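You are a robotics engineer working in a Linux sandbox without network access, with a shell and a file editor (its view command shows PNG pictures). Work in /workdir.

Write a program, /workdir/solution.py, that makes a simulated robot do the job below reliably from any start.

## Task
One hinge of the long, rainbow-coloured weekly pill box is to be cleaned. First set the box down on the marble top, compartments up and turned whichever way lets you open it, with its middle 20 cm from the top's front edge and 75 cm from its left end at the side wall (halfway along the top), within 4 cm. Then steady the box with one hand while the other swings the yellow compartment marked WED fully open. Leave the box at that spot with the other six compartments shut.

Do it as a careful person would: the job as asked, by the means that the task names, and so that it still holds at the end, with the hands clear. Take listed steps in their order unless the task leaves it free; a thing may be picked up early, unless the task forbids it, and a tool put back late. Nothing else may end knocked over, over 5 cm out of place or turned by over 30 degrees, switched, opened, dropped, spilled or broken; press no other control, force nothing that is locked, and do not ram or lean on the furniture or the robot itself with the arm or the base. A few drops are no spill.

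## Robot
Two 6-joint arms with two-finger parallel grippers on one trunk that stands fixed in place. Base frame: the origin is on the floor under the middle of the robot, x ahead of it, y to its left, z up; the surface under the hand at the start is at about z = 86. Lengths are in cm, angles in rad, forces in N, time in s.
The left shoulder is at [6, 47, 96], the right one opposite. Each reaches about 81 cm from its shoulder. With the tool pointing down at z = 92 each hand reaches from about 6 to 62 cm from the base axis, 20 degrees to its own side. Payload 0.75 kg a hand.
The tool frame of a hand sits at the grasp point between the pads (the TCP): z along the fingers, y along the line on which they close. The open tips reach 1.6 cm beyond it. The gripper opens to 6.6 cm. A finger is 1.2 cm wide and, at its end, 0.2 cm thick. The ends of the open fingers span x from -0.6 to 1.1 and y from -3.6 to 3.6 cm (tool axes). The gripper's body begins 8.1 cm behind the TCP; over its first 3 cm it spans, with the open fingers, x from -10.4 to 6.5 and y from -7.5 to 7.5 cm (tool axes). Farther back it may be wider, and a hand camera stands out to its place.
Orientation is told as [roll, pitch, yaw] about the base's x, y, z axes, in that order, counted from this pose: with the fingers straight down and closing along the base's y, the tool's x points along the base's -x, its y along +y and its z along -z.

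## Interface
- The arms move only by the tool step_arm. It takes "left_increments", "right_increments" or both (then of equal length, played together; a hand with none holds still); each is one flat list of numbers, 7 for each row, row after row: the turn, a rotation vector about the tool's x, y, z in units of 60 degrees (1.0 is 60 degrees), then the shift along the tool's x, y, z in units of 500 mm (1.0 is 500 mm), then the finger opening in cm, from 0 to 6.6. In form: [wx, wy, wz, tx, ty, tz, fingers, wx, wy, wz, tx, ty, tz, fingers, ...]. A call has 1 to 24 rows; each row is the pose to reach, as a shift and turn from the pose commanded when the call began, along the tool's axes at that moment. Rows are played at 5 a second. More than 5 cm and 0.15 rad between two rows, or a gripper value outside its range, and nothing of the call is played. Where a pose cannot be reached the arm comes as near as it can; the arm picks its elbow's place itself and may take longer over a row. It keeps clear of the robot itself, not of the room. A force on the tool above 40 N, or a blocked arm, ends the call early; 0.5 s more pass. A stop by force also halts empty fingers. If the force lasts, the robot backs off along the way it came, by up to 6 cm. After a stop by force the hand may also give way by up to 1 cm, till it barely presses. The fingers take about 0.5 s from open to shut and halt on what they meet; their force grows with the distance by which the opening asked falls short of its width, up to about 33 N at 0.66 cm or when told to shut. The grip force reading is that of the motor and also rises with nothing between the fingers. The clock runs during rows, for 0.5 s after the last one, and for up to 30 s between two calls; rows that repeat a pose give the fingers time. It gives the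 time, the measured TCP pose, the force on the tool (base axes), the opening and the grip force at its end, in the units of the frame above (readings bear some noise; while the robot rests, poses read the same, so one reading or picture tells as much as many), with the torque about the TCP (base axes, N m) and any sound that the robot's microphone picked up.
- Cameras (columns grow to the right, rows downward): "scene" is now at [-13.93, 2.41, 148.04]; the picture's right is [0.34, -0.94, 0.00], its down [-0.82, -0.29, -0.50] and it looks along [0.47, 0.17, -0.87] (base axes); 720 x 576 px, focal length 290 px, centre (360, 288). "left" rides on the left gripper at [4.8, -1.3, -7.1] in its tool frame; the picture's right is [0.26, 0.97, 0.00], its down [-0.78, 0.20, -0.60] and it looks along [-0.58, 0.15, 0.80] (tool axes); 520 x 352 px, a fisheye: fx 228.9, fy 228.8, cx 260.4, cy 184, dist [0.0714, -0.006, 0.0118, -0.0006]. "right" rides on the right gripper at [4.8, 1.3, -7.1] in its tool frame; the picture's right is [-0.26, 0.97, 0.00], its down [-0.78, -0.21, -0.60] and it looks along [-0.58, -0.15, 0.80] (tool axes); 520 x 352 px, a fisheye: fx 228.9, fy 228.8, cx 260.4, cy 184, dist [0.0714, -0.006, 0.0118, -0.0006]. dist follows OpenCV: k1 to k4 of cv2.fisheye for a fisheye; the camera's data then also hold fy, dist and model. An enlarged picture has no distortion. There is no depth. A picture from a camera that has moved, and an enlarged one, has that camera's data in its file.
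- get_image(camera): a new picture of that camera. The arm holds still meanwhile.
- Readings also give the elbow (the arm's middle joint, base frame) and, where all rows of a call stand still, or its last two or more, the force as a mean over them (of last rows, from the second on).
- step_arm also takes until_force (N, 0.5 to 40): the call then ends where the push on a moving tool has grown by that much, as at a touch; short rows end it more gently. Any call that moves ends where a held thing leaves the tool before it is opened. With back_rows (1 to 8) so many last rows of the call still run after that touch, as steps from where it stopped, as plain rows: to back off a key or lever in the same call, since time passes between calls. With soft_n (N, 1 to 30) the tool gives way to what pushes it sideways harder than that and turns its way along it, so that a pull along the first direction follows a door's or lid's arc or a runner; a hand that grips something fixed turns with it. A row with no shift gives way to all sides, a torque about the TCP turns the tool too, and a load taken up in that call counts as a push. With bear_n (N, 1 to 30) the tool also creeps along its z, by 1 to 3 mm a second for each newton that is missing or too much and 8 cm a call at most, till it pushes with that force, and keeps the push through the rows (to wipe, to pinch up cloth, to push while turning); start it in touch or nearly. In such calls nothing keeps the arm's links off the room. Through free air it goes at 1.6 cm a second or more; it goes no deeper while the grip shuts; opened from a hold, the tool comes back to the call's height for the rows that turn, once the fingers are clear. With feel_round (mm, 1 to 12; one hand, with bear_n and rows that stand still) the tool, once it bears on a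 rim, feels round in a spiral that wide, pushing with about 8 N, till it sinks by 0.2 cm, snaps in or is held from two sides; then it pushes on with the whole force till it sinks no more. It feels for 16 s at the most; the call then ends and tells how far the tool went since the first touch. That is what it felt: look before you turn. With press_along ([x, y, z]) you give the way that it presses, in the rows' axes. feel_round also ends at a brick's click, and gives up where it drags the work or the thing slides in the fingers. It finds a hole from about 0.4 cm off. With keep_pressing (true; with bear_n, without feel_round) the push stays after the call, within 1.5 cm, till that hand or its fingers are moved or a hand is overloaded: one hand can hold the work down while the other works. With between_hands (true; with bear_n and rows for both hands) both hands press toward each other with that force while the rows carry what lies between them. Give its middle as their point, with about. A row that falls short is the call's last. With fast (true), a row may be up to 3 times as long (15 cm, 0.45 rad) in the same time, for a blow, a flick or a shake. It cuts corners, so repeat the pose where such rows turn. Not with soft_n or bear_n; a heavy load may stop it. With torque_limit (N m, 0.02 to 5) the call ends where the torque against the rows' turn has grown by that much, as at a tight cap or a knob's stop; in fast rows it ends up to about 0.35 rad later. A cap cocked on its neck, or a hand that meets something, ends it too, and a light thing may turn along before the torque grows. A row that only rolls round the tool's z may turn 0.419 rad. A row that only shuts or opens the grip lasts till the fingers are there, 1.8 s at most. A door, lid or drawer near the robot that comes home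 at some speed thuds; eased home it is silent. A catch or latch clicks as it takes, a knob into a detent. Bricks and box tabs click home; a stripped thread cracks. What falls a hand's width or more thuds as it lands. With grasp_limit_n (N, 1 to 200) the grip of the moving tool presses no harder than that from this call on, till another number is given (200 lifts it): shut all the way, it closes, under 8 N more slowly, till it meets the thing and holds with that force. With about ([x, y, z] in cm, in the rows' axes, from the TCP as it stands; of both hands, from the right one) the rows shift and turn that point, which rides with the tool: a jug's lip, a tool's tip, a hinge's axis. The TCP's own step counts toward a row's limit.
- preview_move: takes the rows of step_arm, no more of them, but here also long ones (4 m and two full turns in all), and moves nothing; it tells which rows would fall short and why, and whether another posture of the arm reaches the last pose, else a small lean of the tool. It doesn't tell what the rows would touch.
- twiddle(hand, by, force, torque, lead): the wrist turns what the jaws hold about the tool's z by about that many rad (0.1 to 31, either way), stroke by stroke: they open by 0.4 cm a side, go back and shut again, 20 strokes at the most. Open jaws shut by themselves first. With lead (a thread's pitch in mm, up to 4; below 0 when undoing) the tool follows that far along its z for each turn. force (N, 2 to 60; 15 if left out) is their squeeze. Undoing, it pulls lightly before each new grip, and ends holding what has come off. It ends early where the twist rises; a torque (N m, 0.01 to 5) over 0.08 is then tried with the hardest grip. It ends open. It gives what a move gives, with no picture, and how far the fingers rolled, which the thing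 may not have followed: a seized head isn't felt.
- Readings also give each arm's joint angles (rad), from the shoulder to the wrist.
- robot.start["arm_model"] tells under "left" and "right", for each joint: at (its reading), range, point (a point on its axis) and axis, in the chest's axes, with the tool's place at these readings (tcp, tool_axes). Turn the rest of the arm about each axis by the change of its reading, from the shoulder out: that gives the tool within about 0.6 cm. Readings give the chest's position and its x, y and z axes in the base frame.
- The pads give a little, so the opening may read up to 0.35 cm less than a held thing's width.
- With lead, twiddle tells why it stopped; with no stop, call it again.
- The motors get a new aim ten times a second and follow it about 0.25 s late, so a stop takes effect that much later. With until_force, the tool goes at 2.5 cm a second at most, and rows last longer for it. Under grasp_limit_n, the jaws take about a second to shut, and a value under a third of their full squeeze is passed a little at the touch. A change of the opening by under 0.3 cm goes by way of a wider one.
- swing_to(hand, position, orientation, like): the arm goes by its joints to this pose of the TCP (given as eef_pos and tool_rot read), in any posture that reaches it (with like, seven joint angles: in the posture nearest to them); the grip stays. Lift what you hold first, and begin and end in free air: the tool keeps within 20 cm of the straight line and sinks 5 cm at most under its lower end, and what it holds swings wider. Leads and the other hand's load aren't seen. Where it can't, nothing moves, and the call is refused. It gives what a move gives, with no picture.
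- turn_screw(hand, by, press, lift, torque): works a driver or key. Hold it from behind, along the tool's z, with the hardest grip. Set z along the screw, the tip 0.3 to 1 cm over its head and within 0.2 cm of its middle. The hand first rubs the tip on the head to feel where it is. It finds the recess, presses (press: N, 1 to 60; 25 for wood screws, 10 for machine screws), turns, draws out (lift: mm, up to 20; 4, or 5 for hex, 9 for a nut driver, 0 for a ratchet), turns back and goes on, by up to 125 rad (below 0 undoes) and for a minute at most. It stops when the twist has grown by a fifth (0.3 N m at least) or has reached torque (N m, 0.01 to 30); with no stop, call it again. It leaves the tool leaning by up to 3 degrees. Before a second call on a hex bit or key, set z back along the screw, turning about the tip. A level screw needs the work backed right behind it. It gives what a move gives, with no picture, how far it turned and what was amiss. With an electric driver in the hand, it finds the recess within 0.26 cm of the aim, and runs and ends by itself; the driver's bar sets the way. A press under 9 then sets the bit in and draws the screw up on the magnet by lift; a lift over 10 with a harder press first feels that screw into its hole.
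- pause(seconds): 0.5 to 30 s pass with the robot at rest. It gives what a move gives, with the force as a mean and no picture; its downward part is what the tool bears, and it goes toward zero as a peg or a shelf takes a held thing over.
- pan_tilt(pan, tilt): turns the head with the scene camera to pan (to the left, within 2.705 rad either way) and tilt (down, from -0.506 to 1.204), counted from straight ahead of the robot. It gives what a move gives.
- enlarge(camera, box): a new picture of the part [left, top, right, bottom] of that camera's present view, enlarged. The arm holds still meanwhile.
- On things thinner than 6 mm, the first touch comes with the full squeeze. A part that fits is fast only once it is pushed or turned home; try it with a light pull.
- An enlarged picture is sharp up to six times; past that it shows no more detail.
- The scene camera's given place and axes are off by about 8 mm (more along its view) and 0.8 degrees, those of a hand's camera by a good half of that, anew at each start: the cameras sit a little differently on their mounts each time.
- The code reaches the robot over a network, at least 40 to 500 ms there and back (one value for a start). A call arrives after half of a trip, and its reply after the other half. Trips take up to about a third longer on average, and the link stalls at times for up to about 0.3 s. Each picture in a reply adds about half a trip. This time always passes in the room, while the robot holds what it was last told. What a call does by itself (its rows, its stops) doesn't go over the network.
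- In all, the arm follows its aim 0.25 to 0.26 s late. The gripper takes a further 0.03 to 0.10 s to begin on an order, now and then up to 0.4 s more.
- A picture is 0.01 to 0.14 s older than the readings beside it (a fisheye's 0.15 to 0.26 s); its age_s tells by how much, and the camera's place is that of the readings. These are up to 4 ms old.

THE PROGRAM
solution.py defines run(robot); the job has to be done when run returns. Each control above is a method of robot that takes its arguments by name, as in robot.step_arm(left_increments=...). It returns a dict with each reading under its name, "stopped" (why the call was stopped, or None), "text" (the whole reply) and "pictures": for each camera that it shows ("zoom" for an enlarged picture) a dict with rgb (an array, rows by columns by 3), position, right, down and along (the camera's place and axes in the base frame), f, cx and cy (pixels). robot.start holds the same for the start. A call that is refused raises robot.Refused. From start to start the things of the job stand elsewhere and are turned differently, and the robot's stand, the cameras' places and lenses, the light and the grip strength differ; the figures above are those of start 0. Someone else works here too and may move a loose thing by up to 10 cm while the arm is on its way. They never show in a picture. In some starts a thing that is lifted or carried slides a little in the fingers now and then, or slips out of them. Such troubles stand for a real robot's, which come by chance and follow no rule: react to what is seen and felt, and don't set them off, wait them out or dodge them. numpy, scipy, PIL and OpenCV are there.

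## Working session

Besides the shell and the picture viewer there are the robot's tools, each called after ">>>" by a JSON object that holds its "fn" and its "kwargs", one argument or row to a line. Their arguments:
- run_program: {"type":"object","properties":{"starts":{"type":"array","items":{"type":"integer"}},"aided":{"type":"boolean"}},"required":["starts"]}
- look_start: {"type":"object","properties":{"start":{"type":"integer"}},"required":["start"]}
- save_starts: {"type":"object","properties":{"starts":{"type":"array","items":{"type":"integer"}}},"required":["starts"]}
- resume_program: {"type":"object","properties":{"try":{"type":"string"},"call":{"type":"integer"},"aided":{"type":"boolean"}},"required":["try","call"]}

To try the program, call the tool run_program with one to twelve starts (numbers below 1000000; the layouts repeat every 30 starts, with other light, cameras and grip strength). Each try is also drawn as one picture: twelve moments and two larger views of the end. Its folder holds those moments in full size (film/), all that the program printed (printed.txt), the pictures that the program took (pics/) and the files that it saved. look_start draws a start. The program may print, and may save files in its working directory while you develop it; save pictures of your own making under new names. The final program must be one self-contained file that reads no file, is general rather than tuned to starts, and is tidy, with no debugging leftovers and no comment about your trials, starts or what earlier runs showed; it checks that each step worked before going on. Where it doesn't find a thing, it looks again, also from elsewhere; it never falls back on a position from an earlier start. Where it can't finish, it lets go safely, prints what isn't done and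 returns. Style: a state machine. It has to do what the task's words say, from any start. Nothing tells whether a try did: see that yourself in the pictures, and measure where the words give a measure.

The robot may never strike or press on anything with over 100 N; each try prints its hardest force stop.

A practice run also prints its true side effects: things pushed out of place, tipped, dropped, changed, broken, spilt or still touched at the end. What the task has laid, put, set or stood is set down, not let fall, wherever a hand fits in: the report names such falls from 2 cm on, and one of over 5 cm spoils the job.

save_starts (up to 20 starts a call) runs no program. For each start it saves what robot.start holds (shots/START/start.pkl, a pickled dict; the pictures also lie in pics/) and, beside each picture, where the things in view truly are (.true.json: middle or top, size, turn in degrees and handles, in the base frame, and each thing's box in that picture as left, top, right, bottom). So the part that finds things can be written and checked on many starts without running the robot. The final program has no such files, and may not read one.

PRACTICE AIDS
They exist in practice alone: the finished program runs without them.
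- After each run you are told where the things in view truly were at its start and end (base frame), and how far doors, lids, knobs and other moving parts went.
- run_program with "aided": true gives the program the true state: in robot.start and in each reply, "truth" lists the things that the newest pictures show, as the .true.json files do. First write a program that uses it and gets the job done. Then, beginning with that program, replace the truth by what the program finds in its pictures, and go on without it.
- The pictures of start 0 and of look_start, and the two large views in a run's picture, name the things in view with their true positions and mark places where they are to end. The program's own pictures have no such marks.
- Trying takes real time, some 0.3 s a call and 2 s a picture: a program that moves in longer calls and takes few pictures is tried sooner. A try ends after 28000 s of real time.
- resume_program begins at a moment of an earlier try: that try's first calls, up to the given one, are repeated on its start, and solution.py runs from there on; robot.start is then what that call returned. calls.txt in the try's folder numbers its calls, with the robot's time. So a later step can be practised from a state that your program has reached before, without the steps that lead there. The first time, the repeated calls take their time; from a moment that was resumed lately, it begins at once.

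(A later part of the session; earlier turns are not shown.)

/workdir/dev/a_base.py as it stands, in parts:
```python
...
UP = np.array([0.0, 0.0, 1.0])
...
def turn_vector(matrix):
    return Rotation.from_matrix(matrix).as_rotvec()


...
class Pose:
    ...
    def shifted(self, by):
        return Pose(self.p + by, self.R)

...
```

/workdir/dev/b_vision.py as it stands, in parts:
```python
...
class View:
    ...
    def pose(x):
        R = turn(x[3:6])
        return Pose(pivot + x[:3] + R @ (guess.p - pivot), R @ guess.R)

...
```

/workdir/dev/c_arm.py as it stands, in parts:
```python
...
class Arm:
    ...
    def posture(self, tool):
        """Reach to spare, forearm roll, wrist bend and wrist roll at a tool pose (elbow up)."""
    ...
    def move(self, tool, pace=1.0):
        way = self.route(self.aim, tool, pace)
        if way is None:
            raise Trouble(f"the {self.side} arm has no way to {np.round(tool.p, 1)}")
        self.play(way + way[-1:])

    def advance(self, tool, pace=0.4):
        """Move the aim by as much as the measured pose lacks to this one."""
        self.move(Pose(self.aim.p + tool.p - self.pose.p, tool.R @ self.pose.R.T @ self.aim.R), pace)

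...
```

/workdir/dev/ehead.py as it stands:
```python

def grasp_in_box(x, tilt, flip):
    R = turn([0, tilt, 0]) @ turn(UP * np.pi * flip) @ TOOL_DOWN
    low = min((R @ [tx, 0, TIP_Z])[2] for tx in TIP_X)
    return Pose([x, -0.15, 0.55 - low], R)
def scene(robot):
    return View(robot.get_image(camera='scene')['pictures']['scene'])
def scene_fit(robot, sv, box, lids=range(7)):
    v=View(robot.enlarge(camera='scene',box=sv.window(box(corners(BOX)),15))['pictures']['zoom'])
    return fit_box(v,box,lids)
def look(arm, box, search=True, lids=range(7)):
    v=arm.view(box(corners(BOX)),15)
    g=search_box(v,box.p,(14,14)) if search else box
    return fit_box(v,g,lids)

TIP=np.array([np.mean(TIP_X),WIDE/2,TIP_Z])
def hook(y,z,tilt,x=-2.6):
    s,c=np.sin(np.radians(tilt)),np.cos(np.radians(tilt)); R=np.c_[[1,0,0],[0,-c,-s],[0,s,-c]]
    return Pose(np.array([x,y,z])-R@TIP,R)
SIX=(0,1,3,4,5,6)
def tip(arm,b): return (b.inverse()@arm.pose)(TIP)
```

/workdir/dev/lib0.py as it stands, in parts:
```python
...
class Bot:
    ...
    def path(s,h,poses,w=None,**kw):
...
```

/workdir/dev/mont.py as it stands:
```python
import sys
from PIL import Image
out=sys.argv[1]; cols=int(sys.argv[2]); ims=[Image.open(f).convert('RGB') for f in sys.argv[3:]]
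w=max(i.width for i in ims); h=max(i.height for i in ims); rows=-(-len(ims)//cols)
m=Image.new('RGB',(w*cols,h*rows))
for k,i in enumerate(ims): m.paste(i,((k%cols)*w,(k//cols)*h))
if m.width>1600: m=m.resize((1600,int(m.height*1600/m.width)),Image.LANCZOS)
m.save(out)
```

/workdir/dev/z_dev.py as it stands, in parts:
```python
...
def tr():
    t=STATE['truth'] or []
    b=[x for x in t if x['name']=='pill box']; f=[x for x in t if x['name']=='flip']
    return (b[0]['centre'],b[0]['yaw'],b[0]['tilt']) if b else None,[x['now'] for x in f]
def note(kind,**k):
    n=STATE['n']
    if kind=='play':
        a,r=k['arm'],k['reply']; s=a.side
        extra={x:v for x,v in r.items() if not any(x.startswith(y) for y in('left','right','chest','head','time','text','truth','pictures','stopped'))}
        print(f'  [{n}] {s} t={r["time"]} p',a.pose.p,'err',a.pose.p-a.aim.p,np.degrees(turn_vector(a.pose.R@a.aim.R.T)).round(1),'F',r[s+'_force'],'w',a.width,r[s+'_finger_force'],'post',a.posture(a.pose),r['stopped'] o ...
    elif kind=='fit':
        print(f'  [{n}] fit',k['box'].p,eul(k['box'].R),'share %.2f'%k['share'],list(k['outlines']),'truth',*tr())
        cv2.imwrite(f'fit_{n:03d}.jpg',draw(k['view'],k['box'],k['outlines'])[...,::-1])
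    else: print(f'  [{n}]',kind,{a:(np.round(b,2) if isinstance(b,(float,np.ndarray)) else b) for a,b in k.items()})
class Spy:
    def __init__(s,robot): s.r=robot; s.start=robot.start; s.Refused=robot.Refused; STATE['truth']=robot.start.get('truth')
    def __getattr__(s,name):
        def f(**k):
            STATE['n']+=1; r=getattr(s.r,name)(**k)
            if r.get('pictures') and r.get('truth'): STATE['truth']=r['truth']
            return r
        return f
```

>>> {"fn": "run_program", "kwargs": {
  "starts": [14],
  "aided": true
}}

```text
start 14: the program ran to its end; ended at 80 s after 51 calls; force stops 0; side effects: pill box is still touched; pill box/sat is still touched; picture: runs/006_start14/film.png
truly, at the start (base frame, cm): pill box middle [43.9, 3.4, 87.1], turned -118.0 degrees; marble top top [63.5, -10.0, 86.0], turned -90.0 degrees; flip middle [45.0, 5.7, 88.4], turned to -0.0 degrees (shut 0.0, open 125.0); flip middle [40.2, -3.5, 88.4], turned to -0.0 degrees (shut 0.0, open 125.0); flip middle [41.4, -1.2, 88.4], turned to -0.0 degrees (shut 0.0, open 125.0); flip middle [42.6, 1.1, 88.4], turned to -0.0 degrees (shut 0.0, open 125.0); flip middle [43.8, 3.4, 88.4], turned to -0.0 degrees (shut 0.0, open 125.0); flip middle [46.2, 8.0, 88.4], turned to -0.0 degrees (shut 0.0, open 125.0); flip middle [47.4, 10.4, 88.4], turned to -0.0 degrees (shut 0.0, open 125.0)
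truly, at the end (base frame, cm): pill box middle [47.6, -9.8, 87.1], turned -118.0 degrees; marble top top [63.5, -10.0, 86.0], turned -90.0 degrees; flip middle [48.7, -7.5, 88.4], turned to -0.0 degrees (shut 0.0, open 125.0); flip middle [45.1, -14.4, 88.4], turned to -0.0 degrees (shut 0.0, open 125.0); flip middle [46.3, -12.1, 88.4], turned to -0.0 degrees (shut 0.0, open 125.0); flip middle [43.9, -16.7, 88.4], turned to -0.0 degrees (shut 0.0, open 125.0); flip middle [50.0, -5.2, 88.4], turned to -0.0 degrees (shut 0.0, open 125.0); flip middle [47.5, -9.8, 88.4], turned to -0.0 degrees (shut 0.0, open 125.0); flip middle [51.2, -2.9, 88.4], turned to -0.0 degrees (shut 0.0, open 125.0); sponge middle [62.0, -32.0, 87.6]; squeegee middle [67.0, 10.0, 87.2], turned -90.0 degrees; toothbrush middle [79.5, -11.0, 86.8], turned -87.0 degrees; plastic cup middle [64.0, -45.0, 91.0], turned -90.0 degrees; bud vase middle [78.0, -30.0, 93.5], turned -90.0 degrees; glass spray middle [90.0, -4.0, 99.5], turned -55.0 degrees; glass spray trigger middle [87.9, -1.0, 108.5], turned to -0.0 degrees (shut 0.0, open 20.0)
truly, parts that move: flip turns from 0 (shut) to 125 (open) degrees: -0 at the start, -0 to -0 on the way, -0 at the end; flip turns from 0 (shut) to 125 (open) degrees: -0 at the start, -0 to -0 on the way, -0 at the end; flip turns from 0 (shut) to 125 (open) degrees: -0 at the start, -0 to -0 on the way, -0 at the end; flip turns from 0 (shut) to 125 (open) degrees: -0 at the start, -0 to -0 on the way, -0 at the end; flip turns from 0 (shut) to 125 (open) degrees: -0 at the start, -0 to -0 on the way, -0 at the end; flip turns from 0 (shut) to 125 (open) degrees: -0 at the start, -0 to -0 on the way, -0 at the end; flip turns from 0 (shut) to 125 (open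) degrees: -0 at the start, -0 to -0 on the way, -0 at the end; glass spray trigger turns from 0 (shut) to 20 (open) degrees: -0 at the start, -0 to -0 on the way, -0 at the end
 0.19 -0.03 -1.13] [-0.1  1.5 -0.1] F [14.8, 8.5, -2.5] w 6.54 0.2 post [19.57  0.7   0.5  -1.03]  
  [34] fit [ 47.98 -10.06  86.67] [  -0.1    1.3 -118.8] share 0.89 [0, 1, 2, 3, 4, 5, 6] truth ([47.4, -9.8, 87.1], -118.0, 0) [-0.0, -0.0, -0.0, -0.0, -0.0, -0.0, -0.0]
  [35] right t=57.3 p [ 45.18 -14.51  90.8 ] err [0.19 0.02 0.73] [ 0.8 -0.4  0.1] F [3.8, 0.9, 6.8] w 6.54 0.1 post [20.47  0.81  0.43 -1.17]  
  [36] right t=58.8 p [ 44.94 -14.58  88.51] err [-0.19  0.04  0.34] [ 0.6 -0.1  0.1] F [-7.7, -5.4, 4.9] w 6.54 0.1 post [20.49  0.83  0.42 -1.18]  
  [37] right t=60.0 p [ 45.25 -14.63  88.76] err [-0.26 -0.    0.19] [0.4 0.2 0.2] F [-13.8, -7.1, 1.3] w 6.54 0.2 post [20.22  0.81  0.43 -1.16]  
  [38] fit [48.4  -9.9  86.51] [   0.7   -0.  -118.1] share 0.91 [0, 1, 2, 3, 4, 5] truth ([47.4, -9.8, 87.1], -118.0, 0) [-0.0, -0.0, -0.0, -0.0, -0.0, -0.0, -0.0]
  [39] right t=63.1 p [ 45.37 -14.57  88.89] err [-0.14  0.06  0.32] [0.8 0.1 0.2] F [-8.4, -3.9, 1.9] w 4.35 22.7 post [20.16  0.83  0.43 -1.18]  
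  [41] fit [48.5  -9.9  86.58] [   0.7    0.1 -117.9] share 0.85 [0, 1, 2, 3, 4, 5] truth ([47.5, -9.8, 87.2], -118.0, 0) [-0.0, -0.0, -0.0, -0.0, -0.0, -0.0, -0.0]
  [43] left t=69.5 p [44.17 -4.62 96.95] err [-0.06  0.31  0.33] [-0.1  0.5  0.2] F [-9.4, 18.2, 0.1] w 6.6 0.2 post [ 8.32  0.8   0.64 -2.65]  
  [44] fit [ 46.71 -11.82  86.78] [   2.3    1.9 -120.3] share 0.91 [0, 1, 2, 3, 4, 5] truth ([47.6, -9.8, 87.1], -118.0, 0) [-0.0, -0.0, -0.0, -0.0, -0.0, -0.0, -0.0]
tip [-4.75 -6.27  6.64]
  [45] left t=72.7 p [44.67 -7.63 93.3 ] err [0.04 0.09 0.27] [-0.2  0.5  0.4] F [-9.2, 21.0, 0.8] w 6.6 0.1 post [ 7.07  0.93  0.59 -2.74]  
  [46] fit [ 46.32 -11.94  86.7 ] [   2.1    1.5 -120.7] share 0.83 [0, 1, 2, 3, 4, 5] truth ([47.6, -9.8, 87.1], -118.0, 0) [-0.0, -0.0, -0.0, -0.0, -0.0, -0.0, -0.0]
tip [-2.68 -4.03  3.01]
  [47] left t=75.7 p [44.96 -8.03 91.54] err [-0.19  0.04  0.2 ] [0.2 0.1 0.2] F [-10.6, 18.3, 3.4] w 6.6 0.0 post [ 6.86  0.95  0.57 -2.75]  
  [48] left t=76.9 p [45.16 -8.   91.59] err [-0.26  0.05  0.2 ] [0.3 0.1 0.4] F [-10.7, 19.0, 2.1] w 6.6 0.0 post [ 6.75  0.93  0.57 -2.74]  
  [49] fit [ 46.22 -11.88  86.63] [   1.8    1.5 -120.8] share 0.80 [0, 1, 2, 3, 4, 5] truth ([47.6, -9.8, 87.1], -118.0, 1) [-0.0, -0.0, -0.0, -0.0, -0.0, -0.0, -0.0]
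tip [-2.59 -3.43  1.32]
  [50] fit [48.45 -9.85 86.67] [   0.1    0.  -117.8] share 0.90 [2, 3, 4, 5] truth ([47.6, -9.8, 87.1], -118.0, 1) [-0.0, -0.0, -0.0, -0.0, -0.0, -0.0, -0.0]
```

```bash
cd /workdir/runs/006_start14; cut -c1-180 printed.txt | head -36;  python3 ../../dev/mont.py /workdir/pics/a.png 3 fit_044.jpg fit_046.jpg fit_049.jpg fit_050.jpg $(ls pics/*zoom.png | tail -6 | head -1) $(ls pics/*scene.png | tail -1)
```

```text
  [1] fingers {'shift': array([-0.02, -0.11,  0.03]), 'share': np.float64(1.0)}
  [2] fingers {'shift': array([-0.35,  0.07, -0.55]), 'share': np.float64(0.93)}
  [3] left t=3.9 p [ 28.02  27.78 105.71] err [ 0.02 -0.22 -0.29] [0.4 0.7 0.1] F [9.4, -11.7, 6.7] w 6.6 0.1 post [18.74 -0.    1.55 -0.72]  
  [5] fit [44.8   3.32 86.42] [   0.7   -0.1 -117.4] share 0.95 [0, 1, 2, 3, 4, 5, 6] truth ([43.9, 3.4, 87.1], -118.0, 0) [-0.0, -0.0, -0.0, -0.0, -0.0, -0.0, -0.0]
(np.float64(1.5469313781253027), <<run_path>.Pose object at 0x7f34ad4a50d0>, 0, np.float64(0.4886921905584123), 1)
  [6] right t=9.5 p [ 44.52   3.43 100.69] err [-0.15  0.05  0.29] [-0.   0.4  0.1] F [-19.8, -22.4, -7.6] w 6.59 0.1 post [ 1.83  0.11  1.24 -0.22]  
  [7] right t=11.1 p [44.61  3.6  93.95] err [-0.06  0.22 -0.45] [-0.4  0.6  0.1] F [9.8, 14.2, 4.7] w 6.59 0.2 post [ 3.72  0.12  1.03 -0.24]  
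  [8] fit [44.01  3.58 86.57] [  -1.3    1.3 -116.6] share 0.90 [0, 1, 2, 3, 4, 5] truth ([43.9, 3.4, 87.1], -118.0, 0) [-0.0, -0.0, -0.0, -0.0, -0.0, -0.0, -0.0]
  [9] right t=13.7 p [43.85  3.34 90.9 ] err [ 0.   -0.03 -2.05] [-1.4  1.4 -0.2] F [18.4, 22.2, -0.6] w 6.59 0.0 post [ 5.25  0.16  0.91 -0.27]  
  [10] right t=15.1 p [43.82  3.43 92.12] err [-0.08 -0.18 -2.4 ] [-1.7  1.7 -0.3] F [5.8, 7.7, -6.6] w 6.59 0.1 post [ 5.25  0.16  0.91 -0.28]  
  [11] right t=16.4 p [43.82  3.47 92.38] err [-0.16 -0.28 -2.49] [-1.9  1.8 -0.1] F [3.0, 3.2, -7.2] w 6.59 0.1 post [ 5.2   0.16  0.91 -0.28]  
  [12] fit [44.1   3.55 86.63] [  -1.2    1.5 -116.8] share 0.86 [0, 1, 2, 3, 4, 5, 6] truth ([43.9, 3.4, 87.1], -118.0, 0) [-0.0, -0.0, -0.0, -0.0, -0.0, -0.0, -0.0]
  [13] right t=19.2 p [44.16  3.72 91.08] err [ 0.17 -0.09 -0.43] [-0.3  0.5 -0.1] F [9.3, 11.0, 3.5] w 6.59 0.1 post [ 5.91  0.17  0.82 -0.29]  
  [14] right t=20.7 p [43.99  3.58 90.19] err [ 0.18 -0.05  0.74] [ 0.6 -0.4 -0.1] F [-4.2, -5.7, 2.4] w 6.59 0.1 post [ 6.09  0.17  0.81 -0.3 ]  
  [15] right t=22.1 p [43.79  3.43 88.61] err [-0.01 -0.15  0.33] [ 0.2 -0.1  0.1] F [-15.2, -18.5, -0.9] w 6.59 0.1 post [ 6.04  0.17  0.82 -0.3 ]  
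  [16] right t=23.3 p [43.93  3.51 88.83] err [-0.06 -0.17  0.13] [-0.2  0.2 -0.1] F [-13.2, -15.7, -0.6] w 6.59 0.0 post [ 5.91  0.17  0.82 -0.29]  
  [17] fit [44.15  3.46 86.57] [  -1.2    1.4 -117. ] share 0.92 [0, 1, 2, 3, 4, 5] truth ([43.9, 3.4, 87.1], -118.0, 0) [-0.0, -0.0, -0.0, -0.0, -0.0, -0.0, -0.0]
tool in box [-0.07 -0.14  2.25] [ 0.   -0.15  2.4 ]
  [18] right t=27.8 p [44.02  3.67 88.9 ] err [ 0.03 -0.01  0.2 ] [ 0.1 -0.1 -0.2] F [-0.8, -0.8, 4.7] w 4.36 13.2 post [ 5.86  0.16  0.82 -0.28]  
  [19] fit [44.17  3.46 86.56] [  -1.1    1.4 -117.1] share 0.89 [0, 1, 2, 3, 4, 5] truth ([43.9, 3.4, 87.1], -118.0, 0) [-0.0, -0.0, -0.0, -0.0, -0.0, -0.0, -0.0]
tool in box [-0.19 -0.13  2.29] [-0.1  0.2 -0.1]
  [20] right t=31.5 p [43.82  3.43 91.8 ] err [-0.17 -0.25 -2.9 ] [-2.1  1.9 -0. ] F [-0.2, -0.6, -10.1] w 4.36 12.5 post [ 4.54  0.15  0.98 -0.26]  
  [21] fit [43.89  3.22 89.53] [  -1.9   -0.7 -117. ] share 0.88 [0, 1, 2, 3, 4, 5] truth ([43.7, 3.1, 90.0], -118.0, 2) [-0.0, -0.0, -0.0, -0.0, -0.0, -0.0, -0.0]
tool in box [-0.2  -0.13  2.3 ] [-0.  -0.6  0.1]
  [22] right t=35.1 p [47.38 -9.55 91.98] err [-0.18  0.22 -1.87] [-0.7  1.8 -0.1] F [17.1, 15.7, -1.4] w 4.36 12.1 post [10.31  0.29  0.89 -0.55]  
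  [23] right t=36.7 p [47.51 -9.53 90.72] err [-0.05  0.24  0.37] [0.5 0.1 0.1] F [4.1, 3.0, 5.2] w 4.36 13.1 post [11.22  0.31  0.8  -0.59]  
  [24] right t=37.9 p [47.5  -9.67 90.51] err [-0.11  0.34  0.52] [0.7 0.1 0.4] F [-2.7, -1.7, 2.2] w 4.36 12.7 post [11.33  0.31  0.8  -0.6 ]  
  [25] fit [47.6  -9.92 88.18] [  -2.1   -0.2 -117.7] share 0.88 [0, 1, 2, 3, 4, 5] truth ([47.3, -9.9, 88.8], -118.0, 2) [-0.0, -0.0, -0.0, -0.0, -0.0, -0.0, -0.0]
tool in box [-0.19 -0.13  2.3 ] [ 0.1 -0.6  0.1]
  [26] right t=41.4 p [47.63 -9.65 88.87] err [0.02 0.36 0.92] [ 0.8 -0.1  0.4] F [3.1, 3.3, 8.6] w 4.34 12.4 post [11.65  0.33  0.76 -0.62]  
  [27] right t=43.8 p [47.68 -9.58 88.91] err [0.07 0.43 0.96] [ 1.  -0.2  0.4] F [6.4, 5.1, 1.5] w 6.54 0.0 post [11.66  0.33  0.75 -0.62]  
  [28] fit [47.74 -9.8  86.52] [  -0.8    1.7 -118.2] share 0.90 [0, 1, 2, 3, 4, 5] truth ([47.4, -9.8, 87.1], -118.0, 0) [-0.0, -0.0, -0.0, -0.0, -0.0, -0.0, -0.0]
  [29] right t=47.7 p [47.42 -9.98 93.81] err [-0.19  0.03 -2.14] [-1.   1.9  0.2] F [-0.5, 1.0, -9.2] w 6.54 0.0 post [ 9.81  0.27  0.95 -0.54]  
  [30] fit [47.68 -9.6  86.5 ] [  -0.8    1.8 -117.9] share 0.92 [0, 1, 2, 3, 4, 5, 6] truth ([47.4, -9.8, 87.1], -118.0, 0) [-0.0, -0.0, -0.0, -0.0, -0.0, -0.0, -0.0]
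[[ 0.79 -0.   -0.62]
 [-0.   -1.    0.  ]
```

View /workdir/pics/a.png

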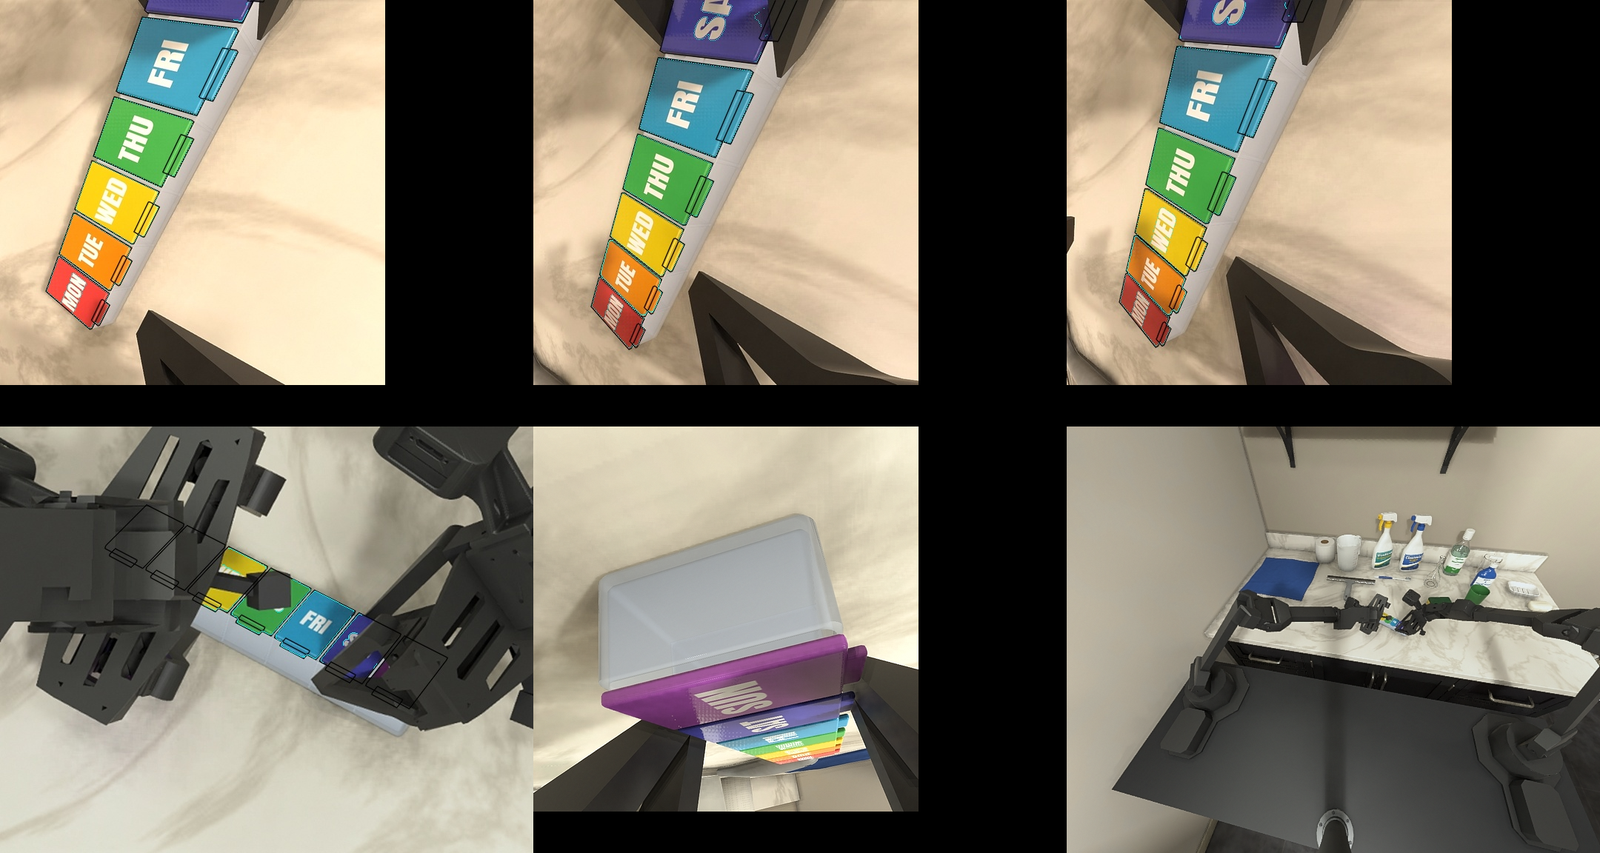

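```bash
cd /workdir/dev; python3 - <<'E'
s=open('z_dev.py').read()
s=s[:s.index('class Spy')]+'''REPLAY=None
class Spy:
    def __init__(s,robot):
        s.r=robot; s.start=robot.start; s.Refused=robot.Refused; s.rec=[]
        if REPLAY:
            f=open(REPLAY[0],'rb'); s.start=pickle.load(f); s.rec=[pickle.load(f) for _ in range(REPLAY[1])]
        s.f=open('replies.pkl','wb'); pickle.dump(s.start,s.f); STATE['truth']=s.start.get('truth'); STATE['start']=s.start
    def __getattr__(s,name):
        def f(**k):
            STATE['n']+=1
            if s.rec:
                nm,_,r=s.rec.pop(0); assert nm==name,(nm,name)
            else: r=getattr(s.r,name)(**k)
            pickle.dump((name,k,r),s.f); s.f.flush()
            if r.get('truth'): STATE['truth']=r['truth']
            return r
        return f
def jq(a,tool):
    upper,fore,hand=a.links; d=tool.p-hand*tool.R[:,2]-a.shoulder; far=np.linalg.norm(d); el=np.arcsin(d[2]/far)
    e1=el+np.arccos(np.clip((upper**2+far**2-fore**2)/(2*upper*far),-1,1)); e2=el-np.arccos(np.clip((fore**2+far**2-upper**2)/(2*fore*far),-1,1))
    return np.r_[np.arctan2(d[1],d[0]),-e1,e1-e2,a.posture(tool)[1:]]
'''
s=s.replace("""'err',a.pose.p-a.aim.p,np.degrees(turn_vector(a.pose.R@a.aim.R.T)).round(1),""","""'err',a.pose.p-a.aim.p,'dq',np.round(1000*(jq(a,a.pose)-jq(a,a.aim))).astype(int),'mv',np.round(1000*(jq(a,a.aim)-STATE.get(s,jq(a,a.aim)))).astype(int),""").replace("""r['stopped'] or '',extra or '')""","""r['stopped'] or '',extra or ''); STATE[s]=jq(a,a.aim)""").replace("'post',a.posture(a.pose)","'sp %.1f b %.2f'%tuple(a.posture(a.pose)[[0,2]])").replace("[x['now'] for x in f]","[x['now'] for x in f if abs(x['now'])>0.05]")
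open('z_dev.py','w').write(s)
E
cat > e5.py <<'E'
    import os; print(os.getcwd(), os.path.exists('/workdir/runs/006_start14/calls.txt'))
    L.advance(b@hook(-2.0,1.3,52),0.2); b=look(L,b,False,SIX); print('tip',tip(L,b))
    L.advance(b@hook(-2.0,1.5,52),0.2); b=look(L,b,False,SIX); print('tip',tip(L,b))
    for k in range(8):
        L.move(L.aim.shifted(UP*0.4),0.2); b=look(L,b,False,SIX); print('tip',tip(L,b))
E
cat a_base.py b_vision.py c_arm.py z_dev.py ehead.py e4.py e5.py > ../solution.py
```

```text
(no output)
```

>>> {"fn": "run_program", "kwargs": {
  "starts": [14],
  "aided": true
}}

```text
start 14: the program crashed; ended at 74 s after 50 calls; force stops 0; side effects: pill box is still touched; pill box/sat is still touched; picture: runs/007_start14/film.png
truly, at the start (base frame, cm): pill box middle [43.9, 3.4, 87.1], turned -118.0 degrees; marble top top [63.5, -10.0, 86.0], turned -90.0 degrees; flip middle [45.0, 5.7, 88.4], turned to -0.0 degrees (shut 0.0, open 125.0); flip middle [40.2, -3.5, 88.4], turned to -0.0 degrees (shut 0.0, open 125.0); flip middle [41.4, -1.2, 88.4], turned to -0.0 degrees (shut 0.0, open 125.0); flip middle [42.6, 1.1, 88.4], turned to -0.0 degrees (shut 0.0, open 125.0); flip middle [43.8, 3.4, 88.4], turned to -0.0 degrees (shut 0.0, open 125.0); flip middle [46.2, 8.0, 88.4], turned to -0.0 degrees (shut 0.0, open 125.0); flip middle [47.4, 10.4, 88.4], turned to -0.0 degrees (shut 0.0, open 125.0)
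truly, at the end (base frame, cm): pill box middle [47.6, -9.9, 87.1], turned -119.0 degrees; marble top top [63.5, -10.0, 86.0], turned -90.0 degrees; flip middle [48.8, -7.6, 88.4], turned to -0.0 degrees (shut 0.0, open 125.0); flip middle [45.0, -14.4, 88.4], turned to -0.0 degrees (shut 0.0, open 125.0); flip middle [46.3, -12.1, 88.4], turned to -0.0 degrees (shut 0.0, open 125.0); flip middle [43.8, -16.7, 88.4], turned to -0.0 degrees (shut 0.0, open 125.0); flip middle [50.0, -5.3, 88.4], turned to -0.0 degrees (shut 0.0, open 125.0); flip middle [47.5, -9.8, 88.4], turned to -0.0 degrees (shut 0.0, open 125.0); flip middle [51.3, -3.0, 88.4], turned to -0.0 degrees (shut 0.0, open 125.0); sponge middle [62.0, -32.0, 87.6]; squeegee middle [67.0, 10.0, 87.2], turned -90.0 degrees; toothbrush middle [79.5, -11.0, 86.8], turned -87.0 degrees; plastic cup middle [64.0, -45.0, 91.0], turned -90.0 degrees; bud vase middle [78.0, -30.0, 93.5], turned -90.0 degrees; glass spray middle [90.0, -4.0, 99.5], turned -55.0 degrees; glass spray trigger middle [87.9, -1.0, 108.5], turned to -0.0 degrees (shut 0.0, open 20.0)
truly, parts that move: flip turns from 0 (shut) to 125 (open) degrees: -0 at the start, -0 to -0 on the way, -0 at the end; flip turns from 0 (shut) to 125 (open) degrees: -0 at the start, -0 to -0 on the way, -0 at the end; flip turns from 0 (shut) to 125 (open) degrees: -0 at the start, -0 to -0 on the way, -0 at the end; flip turns from 0 (shut) to 125 (open) degrees: -0 at the start, -0 to -0 on the way, -0 at the end; flip turns from 0 (shut) to 125 (open) degrees: -0 at the start, -0 to -0 on the way, -0 at the end; flip turns from 0 (shut) to 125 (open) degrees: -0 at the start, -0 to -0 on the way, -0 at the end; flip turns from 0 (shut) to 125 (open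) degrees: -0 at the start, -0 to -0 on the way, -0 at the end; glass spray trigger turns from 0 (shut) to 20 (open) degrees: -0 at the start, -0 to -0 on the way, -0 at the end
dq [ -3 -10  11  20   3 -19] mv [ -2   0 -11 -10   7  10] F [-13.3, -7.8, 2.4] w 6.6 0.0 sp 20.4 b 0.42  
  [38] right t=56.8 p [ 45.44 -14.43  88.91] err [-0.16  0.08  0.21] dq [  0  -6   5  19   3 -12] mv [-3  0 -8  3  5  0] F [-13.1, -6.8, 1.7] w 6.6 0.1 sp 20.1 b 0.42  
  [39] fit [48.49 -9.98 86.54] [   0.7   -0.1 -118.5] share 0.87 [0, 1, 2, 3, 4, 5] truth ([47.5, -9.9, 87.1], -119.0, 0) []
  [40] right t=60.1 p [ 45.47 -14.39  88.97] err [-0.13  0.12  0.27] dq [ 1 -6  1 12  5 -8] mv [0 0 0 0 0 0] F [-9.6, -5.6, 3.3] w 4.36 22.8 sp 20.0 b 0.43  
  [42] fit [48.57 -9.98 86.48] [   0.8   -0.1 -118.6] share 0.86 [0, 1, 2, 3, 4, 5] truth ([47.5, -9.9, 87.1], -119.0, 0) []
  [44] left t=66.5 p [44.2  -4.61 96.9 ] err [-0.03  0.32  0.28] dq [  3 -12   8 -12   5   9] mv [ -359   831  -568   817  -914 -1952] F [-8.9, 19.3, 0.7] w 6.6 0.1 sp 8.3 b 0.64  
  [45] fit [ 46.73 -11.87  86.76] [   2.6    1.9 -121. ] share 0.92 [0, 1, 2, 3, 4] truth ([47.6, -9.9, 87.1], -119.0, 0) []
tip [-4.76 -6.33  6.64]
  [46] left t=69.3 p [44.6  -7.55 93.28] err [-0.05  0.22  0.24] dq [  0  -8   3 -15  10  12] mv [-17 121 -65 140 -68 -88] F [-8.3, 17.2, 3.0] w 6.6 0.0 sp 7.3 b 0.58  
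  [47] fit [ 46.31 -11.98  86.72] [   2.2    1.3 -121.7] share 0.87 [0, 1, 2, 3, 4, 5] truth ([47.6, -9.9, 87.1], -119.0, 0) []
tip [-2.7  -4.17  3.03]
  [48] left t=72.0 p [44.94 -8.11 91.61] err [-0.35  0.09  0.28] dq [ -7 -11  10   4  11  -8] mv [ 13  43 -26 -10 -31   6] F [-10.5, 17.9, 2.9] w 6.6 0.1 sp 7.0 b 0.55  
  [49] left t=73.3 p [45.4  -8.06 91.58] err [-0.22  0.05  0.27] dq [ -4  -7   1 -12  11   9] mv [  7   3  -8 -19  -4  21] F [-8.8, 17.2, 3.8] w 6.6 0.0 sp 6.8 b 0.54  
  [50] fit [ 45.69 -11.95  87.09] [   0.5   -1.2 -123.2] share 0.46 [0, 1, 2, 3, 4, 5] truth ([47.6, -9.9, 87.1], -119.0, 0) []
Traceback (most recent call last):
  File "solution.py", line 522, in run
    L.advance(b@hook(-3.5,1.3,52)); L.settle(b@hook(-3.5,1.3,52)); b=look(L,b,False); print('tip',tip(L,b))
                                                                                                  ~~~^^^^^
  File "solution.py", line 483, in tip
    def tip(arm,b): return (b.inverse()@arm.pose)(TIP)
                            ^^^^^^^^^
AttributeError: 'NoneType' object has no attribute 'inverse'
```

```bash
cd /workdir; d=$(ls -d runs/* | tail -1); echo $d; cut -c1-200 $d/printed.txt | grep -v ' fit ' | head -32; ls -la $d/replies.pkl
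```

```text
runs/007_start14
  [1] fingers {'shift': array([-0.02, -0.11,  0.03]), 'share': np.float64(1.0)}
  [2] fingers {'shift': array([-0.35,  0.07, -0.55]), 'share': np.float64(0.93)}
  [3] left t=3.4 p [ 28.09  27.76 105.67] err [ 0.09 -0.24 -0.33] dq [-3 17 -5 -1  2 -7] mv [0 0 0 0 0 0] F [9.5, -11.7, 6.7] w 6.6 0.1 sp 18.7 b 1.55  
(np.float64(1.5469684484156618), <<run_path>.Pose object at 0x7f2c98321550>, 0, np.float64(0.4886921905584123), 1)
  [6] right t=8.8 p [ 44.53   3.5  100.71] err [-0.14  0.12  0.31] dq [  3   8 -26  -1  22   7] mv [0 0 0 0 0 0] F [-20.0, -22.6, -8.1] w 6.59 0.1 sp 1.8 b 1.24  
  [7] right t=10.4 p [44.58  3.63 93.75] err [-0.09  0.25 -0.65] dq [  3  21 -22   0  14   5] mv [   0   -8  215   11 -206  -25] F [10.1, 15.1, 3.6] w 6.59 0.0 sp 3.7 b 1.03  
  [9] right t=13.2 p [43.7   3.4  91.06] err [-0.15  0.04 -2.08] dq [ 3 37 -7 -5  5  9] mv [   0  -38  124   49 -112  -40] F [17.8, 23.2, -0.8] w 6.59 0.0 sp 5.3 b 0.91  
  [10] right t=14.6 p [43.77  3.49 92.1 ] err [-0.28 -0.05 -2.46] dq [ 3 38  1 -2  5  9] mv [ -2 -13 -18   4   9  -4] F [3.0, 4.1, -6.4] w 6.59 0.1 sp 5.2 b 0.92  
  [11] right t=15.8 p [43.82  3.5  92.31] err [-0.35 -0.13 -2.64] dq [ 2 37  6  3  6 -1] mv [ 0 -3 -5 -4 -2  0] F [2.9, 4.8, -6.5] w 6.59 0.0 sp 5.2 b 0.91  
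  [13] right t=18.6 p [44.15  3.77 91.14] err [-0.05  0.08 -0.51] dq [ -1  14 -11   9  10  -6] mv [   3   23   73    3 -102   -3] F [9.0, 12.2, 2.5] w 6.59 0.0 sp 5.9 b 0.82  
  [14] right t=20.0 p [44.04  3.62 90.26] err [0.   0.15 0.72] dq [ -1  -9  -4  12   3 -10] mv [ 1 31  4 -5  0  3] F [1.5, 3.9, 5.1] w 6.59 0.1 sp 6.0 b 0.81  
  [15] right t=21.4 p [44.01  3.32 88.81] err [ 0.02 -0.08  0.51] dq [ -2 -12   8   4  -3  -2] mv [ 0 24 -9 -3  8  3] F [-10.7, -12.3, -0.6] w 6.59 0.0 sp 6.1 b 0.81  
  [16] right t=22.7 p [43.94  3.46 88.8 ] err [-0.03 -0.17  0.29] dq [-2 -9  8  5  2 -3] mv [  0   3 -10   8   5  -7] F [-15.7, -18.1, -1.1] w 6.59 0.0 sp 5.9 b 0.82  
tool in box [-0.03 -0.11  2.21] [ 0.   -0.15  2.4 ]
  [18] right t=26.2 p [44.03  3.61 88.81] err [ 0.06 -0.02  0.3 ] dq [-2 -4 -1  4  2 -1] mv [0 0 0 0 0 0] F [-9.9, -12.2, 0.3] w 4.38 12.7 sp 5.8 b 0.82  
tool in box [-0.12 -0.13  2.21] [-0.1 -0.   0.2]
  [20] right t=29.5 p [43.88  3.38 91.77] err [-0.09 -0.25 -2.74] dq [-2 41  4  3  3 -1] mv [   0  -48 -115  -20  162   33] F [-0.7, -1.8, -9.8] w 4.38 12.5 sp 4.5 b 0.98  
tool in box [-0.13 -0.12  2.22] [-0.  -0.4  0.3]
  [22] right t=33.3 p [47.45 -9.62 91.94] err [-0.09  0.2  -1.86] dq [ 1 38 -6 10 -1 -5] mv [-236 -234  417  133  -88 -297] F [16.9, 15.6, -1.6] w 4.38 12.0 sp 10.2 b 0.89  
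  [23] right t=34.9 p [47.46 -9.59 90.52] err [-0.08  0.23  0.22] dq [ 1 -2 -2 12  0 -7] mv [  0  40  57  24 -92 -37] F [4.5, 5.2, 4.7] w 4.38 12.4 sp 11.3 b 0.80  
  [24] right t=36.1 p [47.45 -9.73 90.39] err [-0.17  0.33  0.31] dq [ 2 -3 -3 16  3 -7] mv [ -1   2   2 -12   0   7] F [-5.7, -3.8, 0.9] w 4.38 12.6 sp 11.3 b 0.80  
tool in box [-0.12 -0.12  2.22] [-0.  -0.4  0.3]
  [26] right t=39.7 p [47.68 -9.75 88.86] err [0.06 0.31 0.75] dq [  2  -8 -10   7   7  -3] mv [  0  27  25  16 -49 -22] F [1.9, 0.9, 6.4] w 4.35 16.3 sp 11.6 b 0.76  
  [27] right t=42.2 p [47.72 -9.69 88.84] err [0.1  0.37 0.73] dq [ 2 -8 -7  9 -1 -6] mv [0 0 0 0 0 0] F [7.1, 5.2, 1.9] w 6.6 0.0 sp 11.7 b 0.75  
  [29] right t=45.3 p [ 47.42 -10.02  93.97] err [-0.2   0.04 -2.14] dq [  0  35   7  12  -3 -10] mv [   0  -89 -131  -53  212   81] F [-1.5, 0.8, -8.9] w 6.6 0.0 sp 9.7 b 0.96  
[[ 0.79 -0.   -0.62]
 [-0.   -1.    0.  ]
 [-0.62  0.   -0.79]]
  [31] right t=47.7 p [ 45.27 -14.08  93.53] err [ 0.08  0.2  -1.18] dq [ -1  31 -10  11   7  -4] mv [ -82 -211  470  387 -395 -431] F [14.9, 10.4, -2.3] w 6.6 0.0 sp 18.3 b 0.57  
  [33] right t=50.2 p [ 45.39 -14.7   92.51] err [ 0.21  0.02 -1.1 ] dq [ -7  31 -14   9  15  -5] mv [  5  -2  50  23 -77 -39] F [14.6, 8.5, -2.3] w 6.6 0.1 sp 19.3 b 0.51  
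  [35] right t=52.9 p [ 45.32 -14.61  90.77] err [0.27 0.01 0.74] dq [ -8  -9  -9  13  15 -10] mv [   5   63   46  145  -84 -157] F [3.2, 0.5, 6.3] w 6.6 0.0 sp 20.5 b 0.42  
  [36] right t=54.3 p [ 45.12 -14.69  88.6 ] err [ 0.01 -0.05  0.46] dq [ -6 -10   3  23   8 -20] mv [ -1  45 -12  -5   2   3] F [-5.1, -3.9, 5.0] w 6.6 0.0 sp 20.5 b 0.42  
-rw-r--r-- 1 agent agent 21750999 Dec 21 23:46 runs/007_start14/replies.pkl
```

```bash
cd /workdir/runs/007_start14; python3 ../../dev/mont.py /workdir/pics/a.png 3 fit_047.jpg fit_050.jpg $(ls pics/*zoom.png | tail -1)
```

```text
(no output)
```

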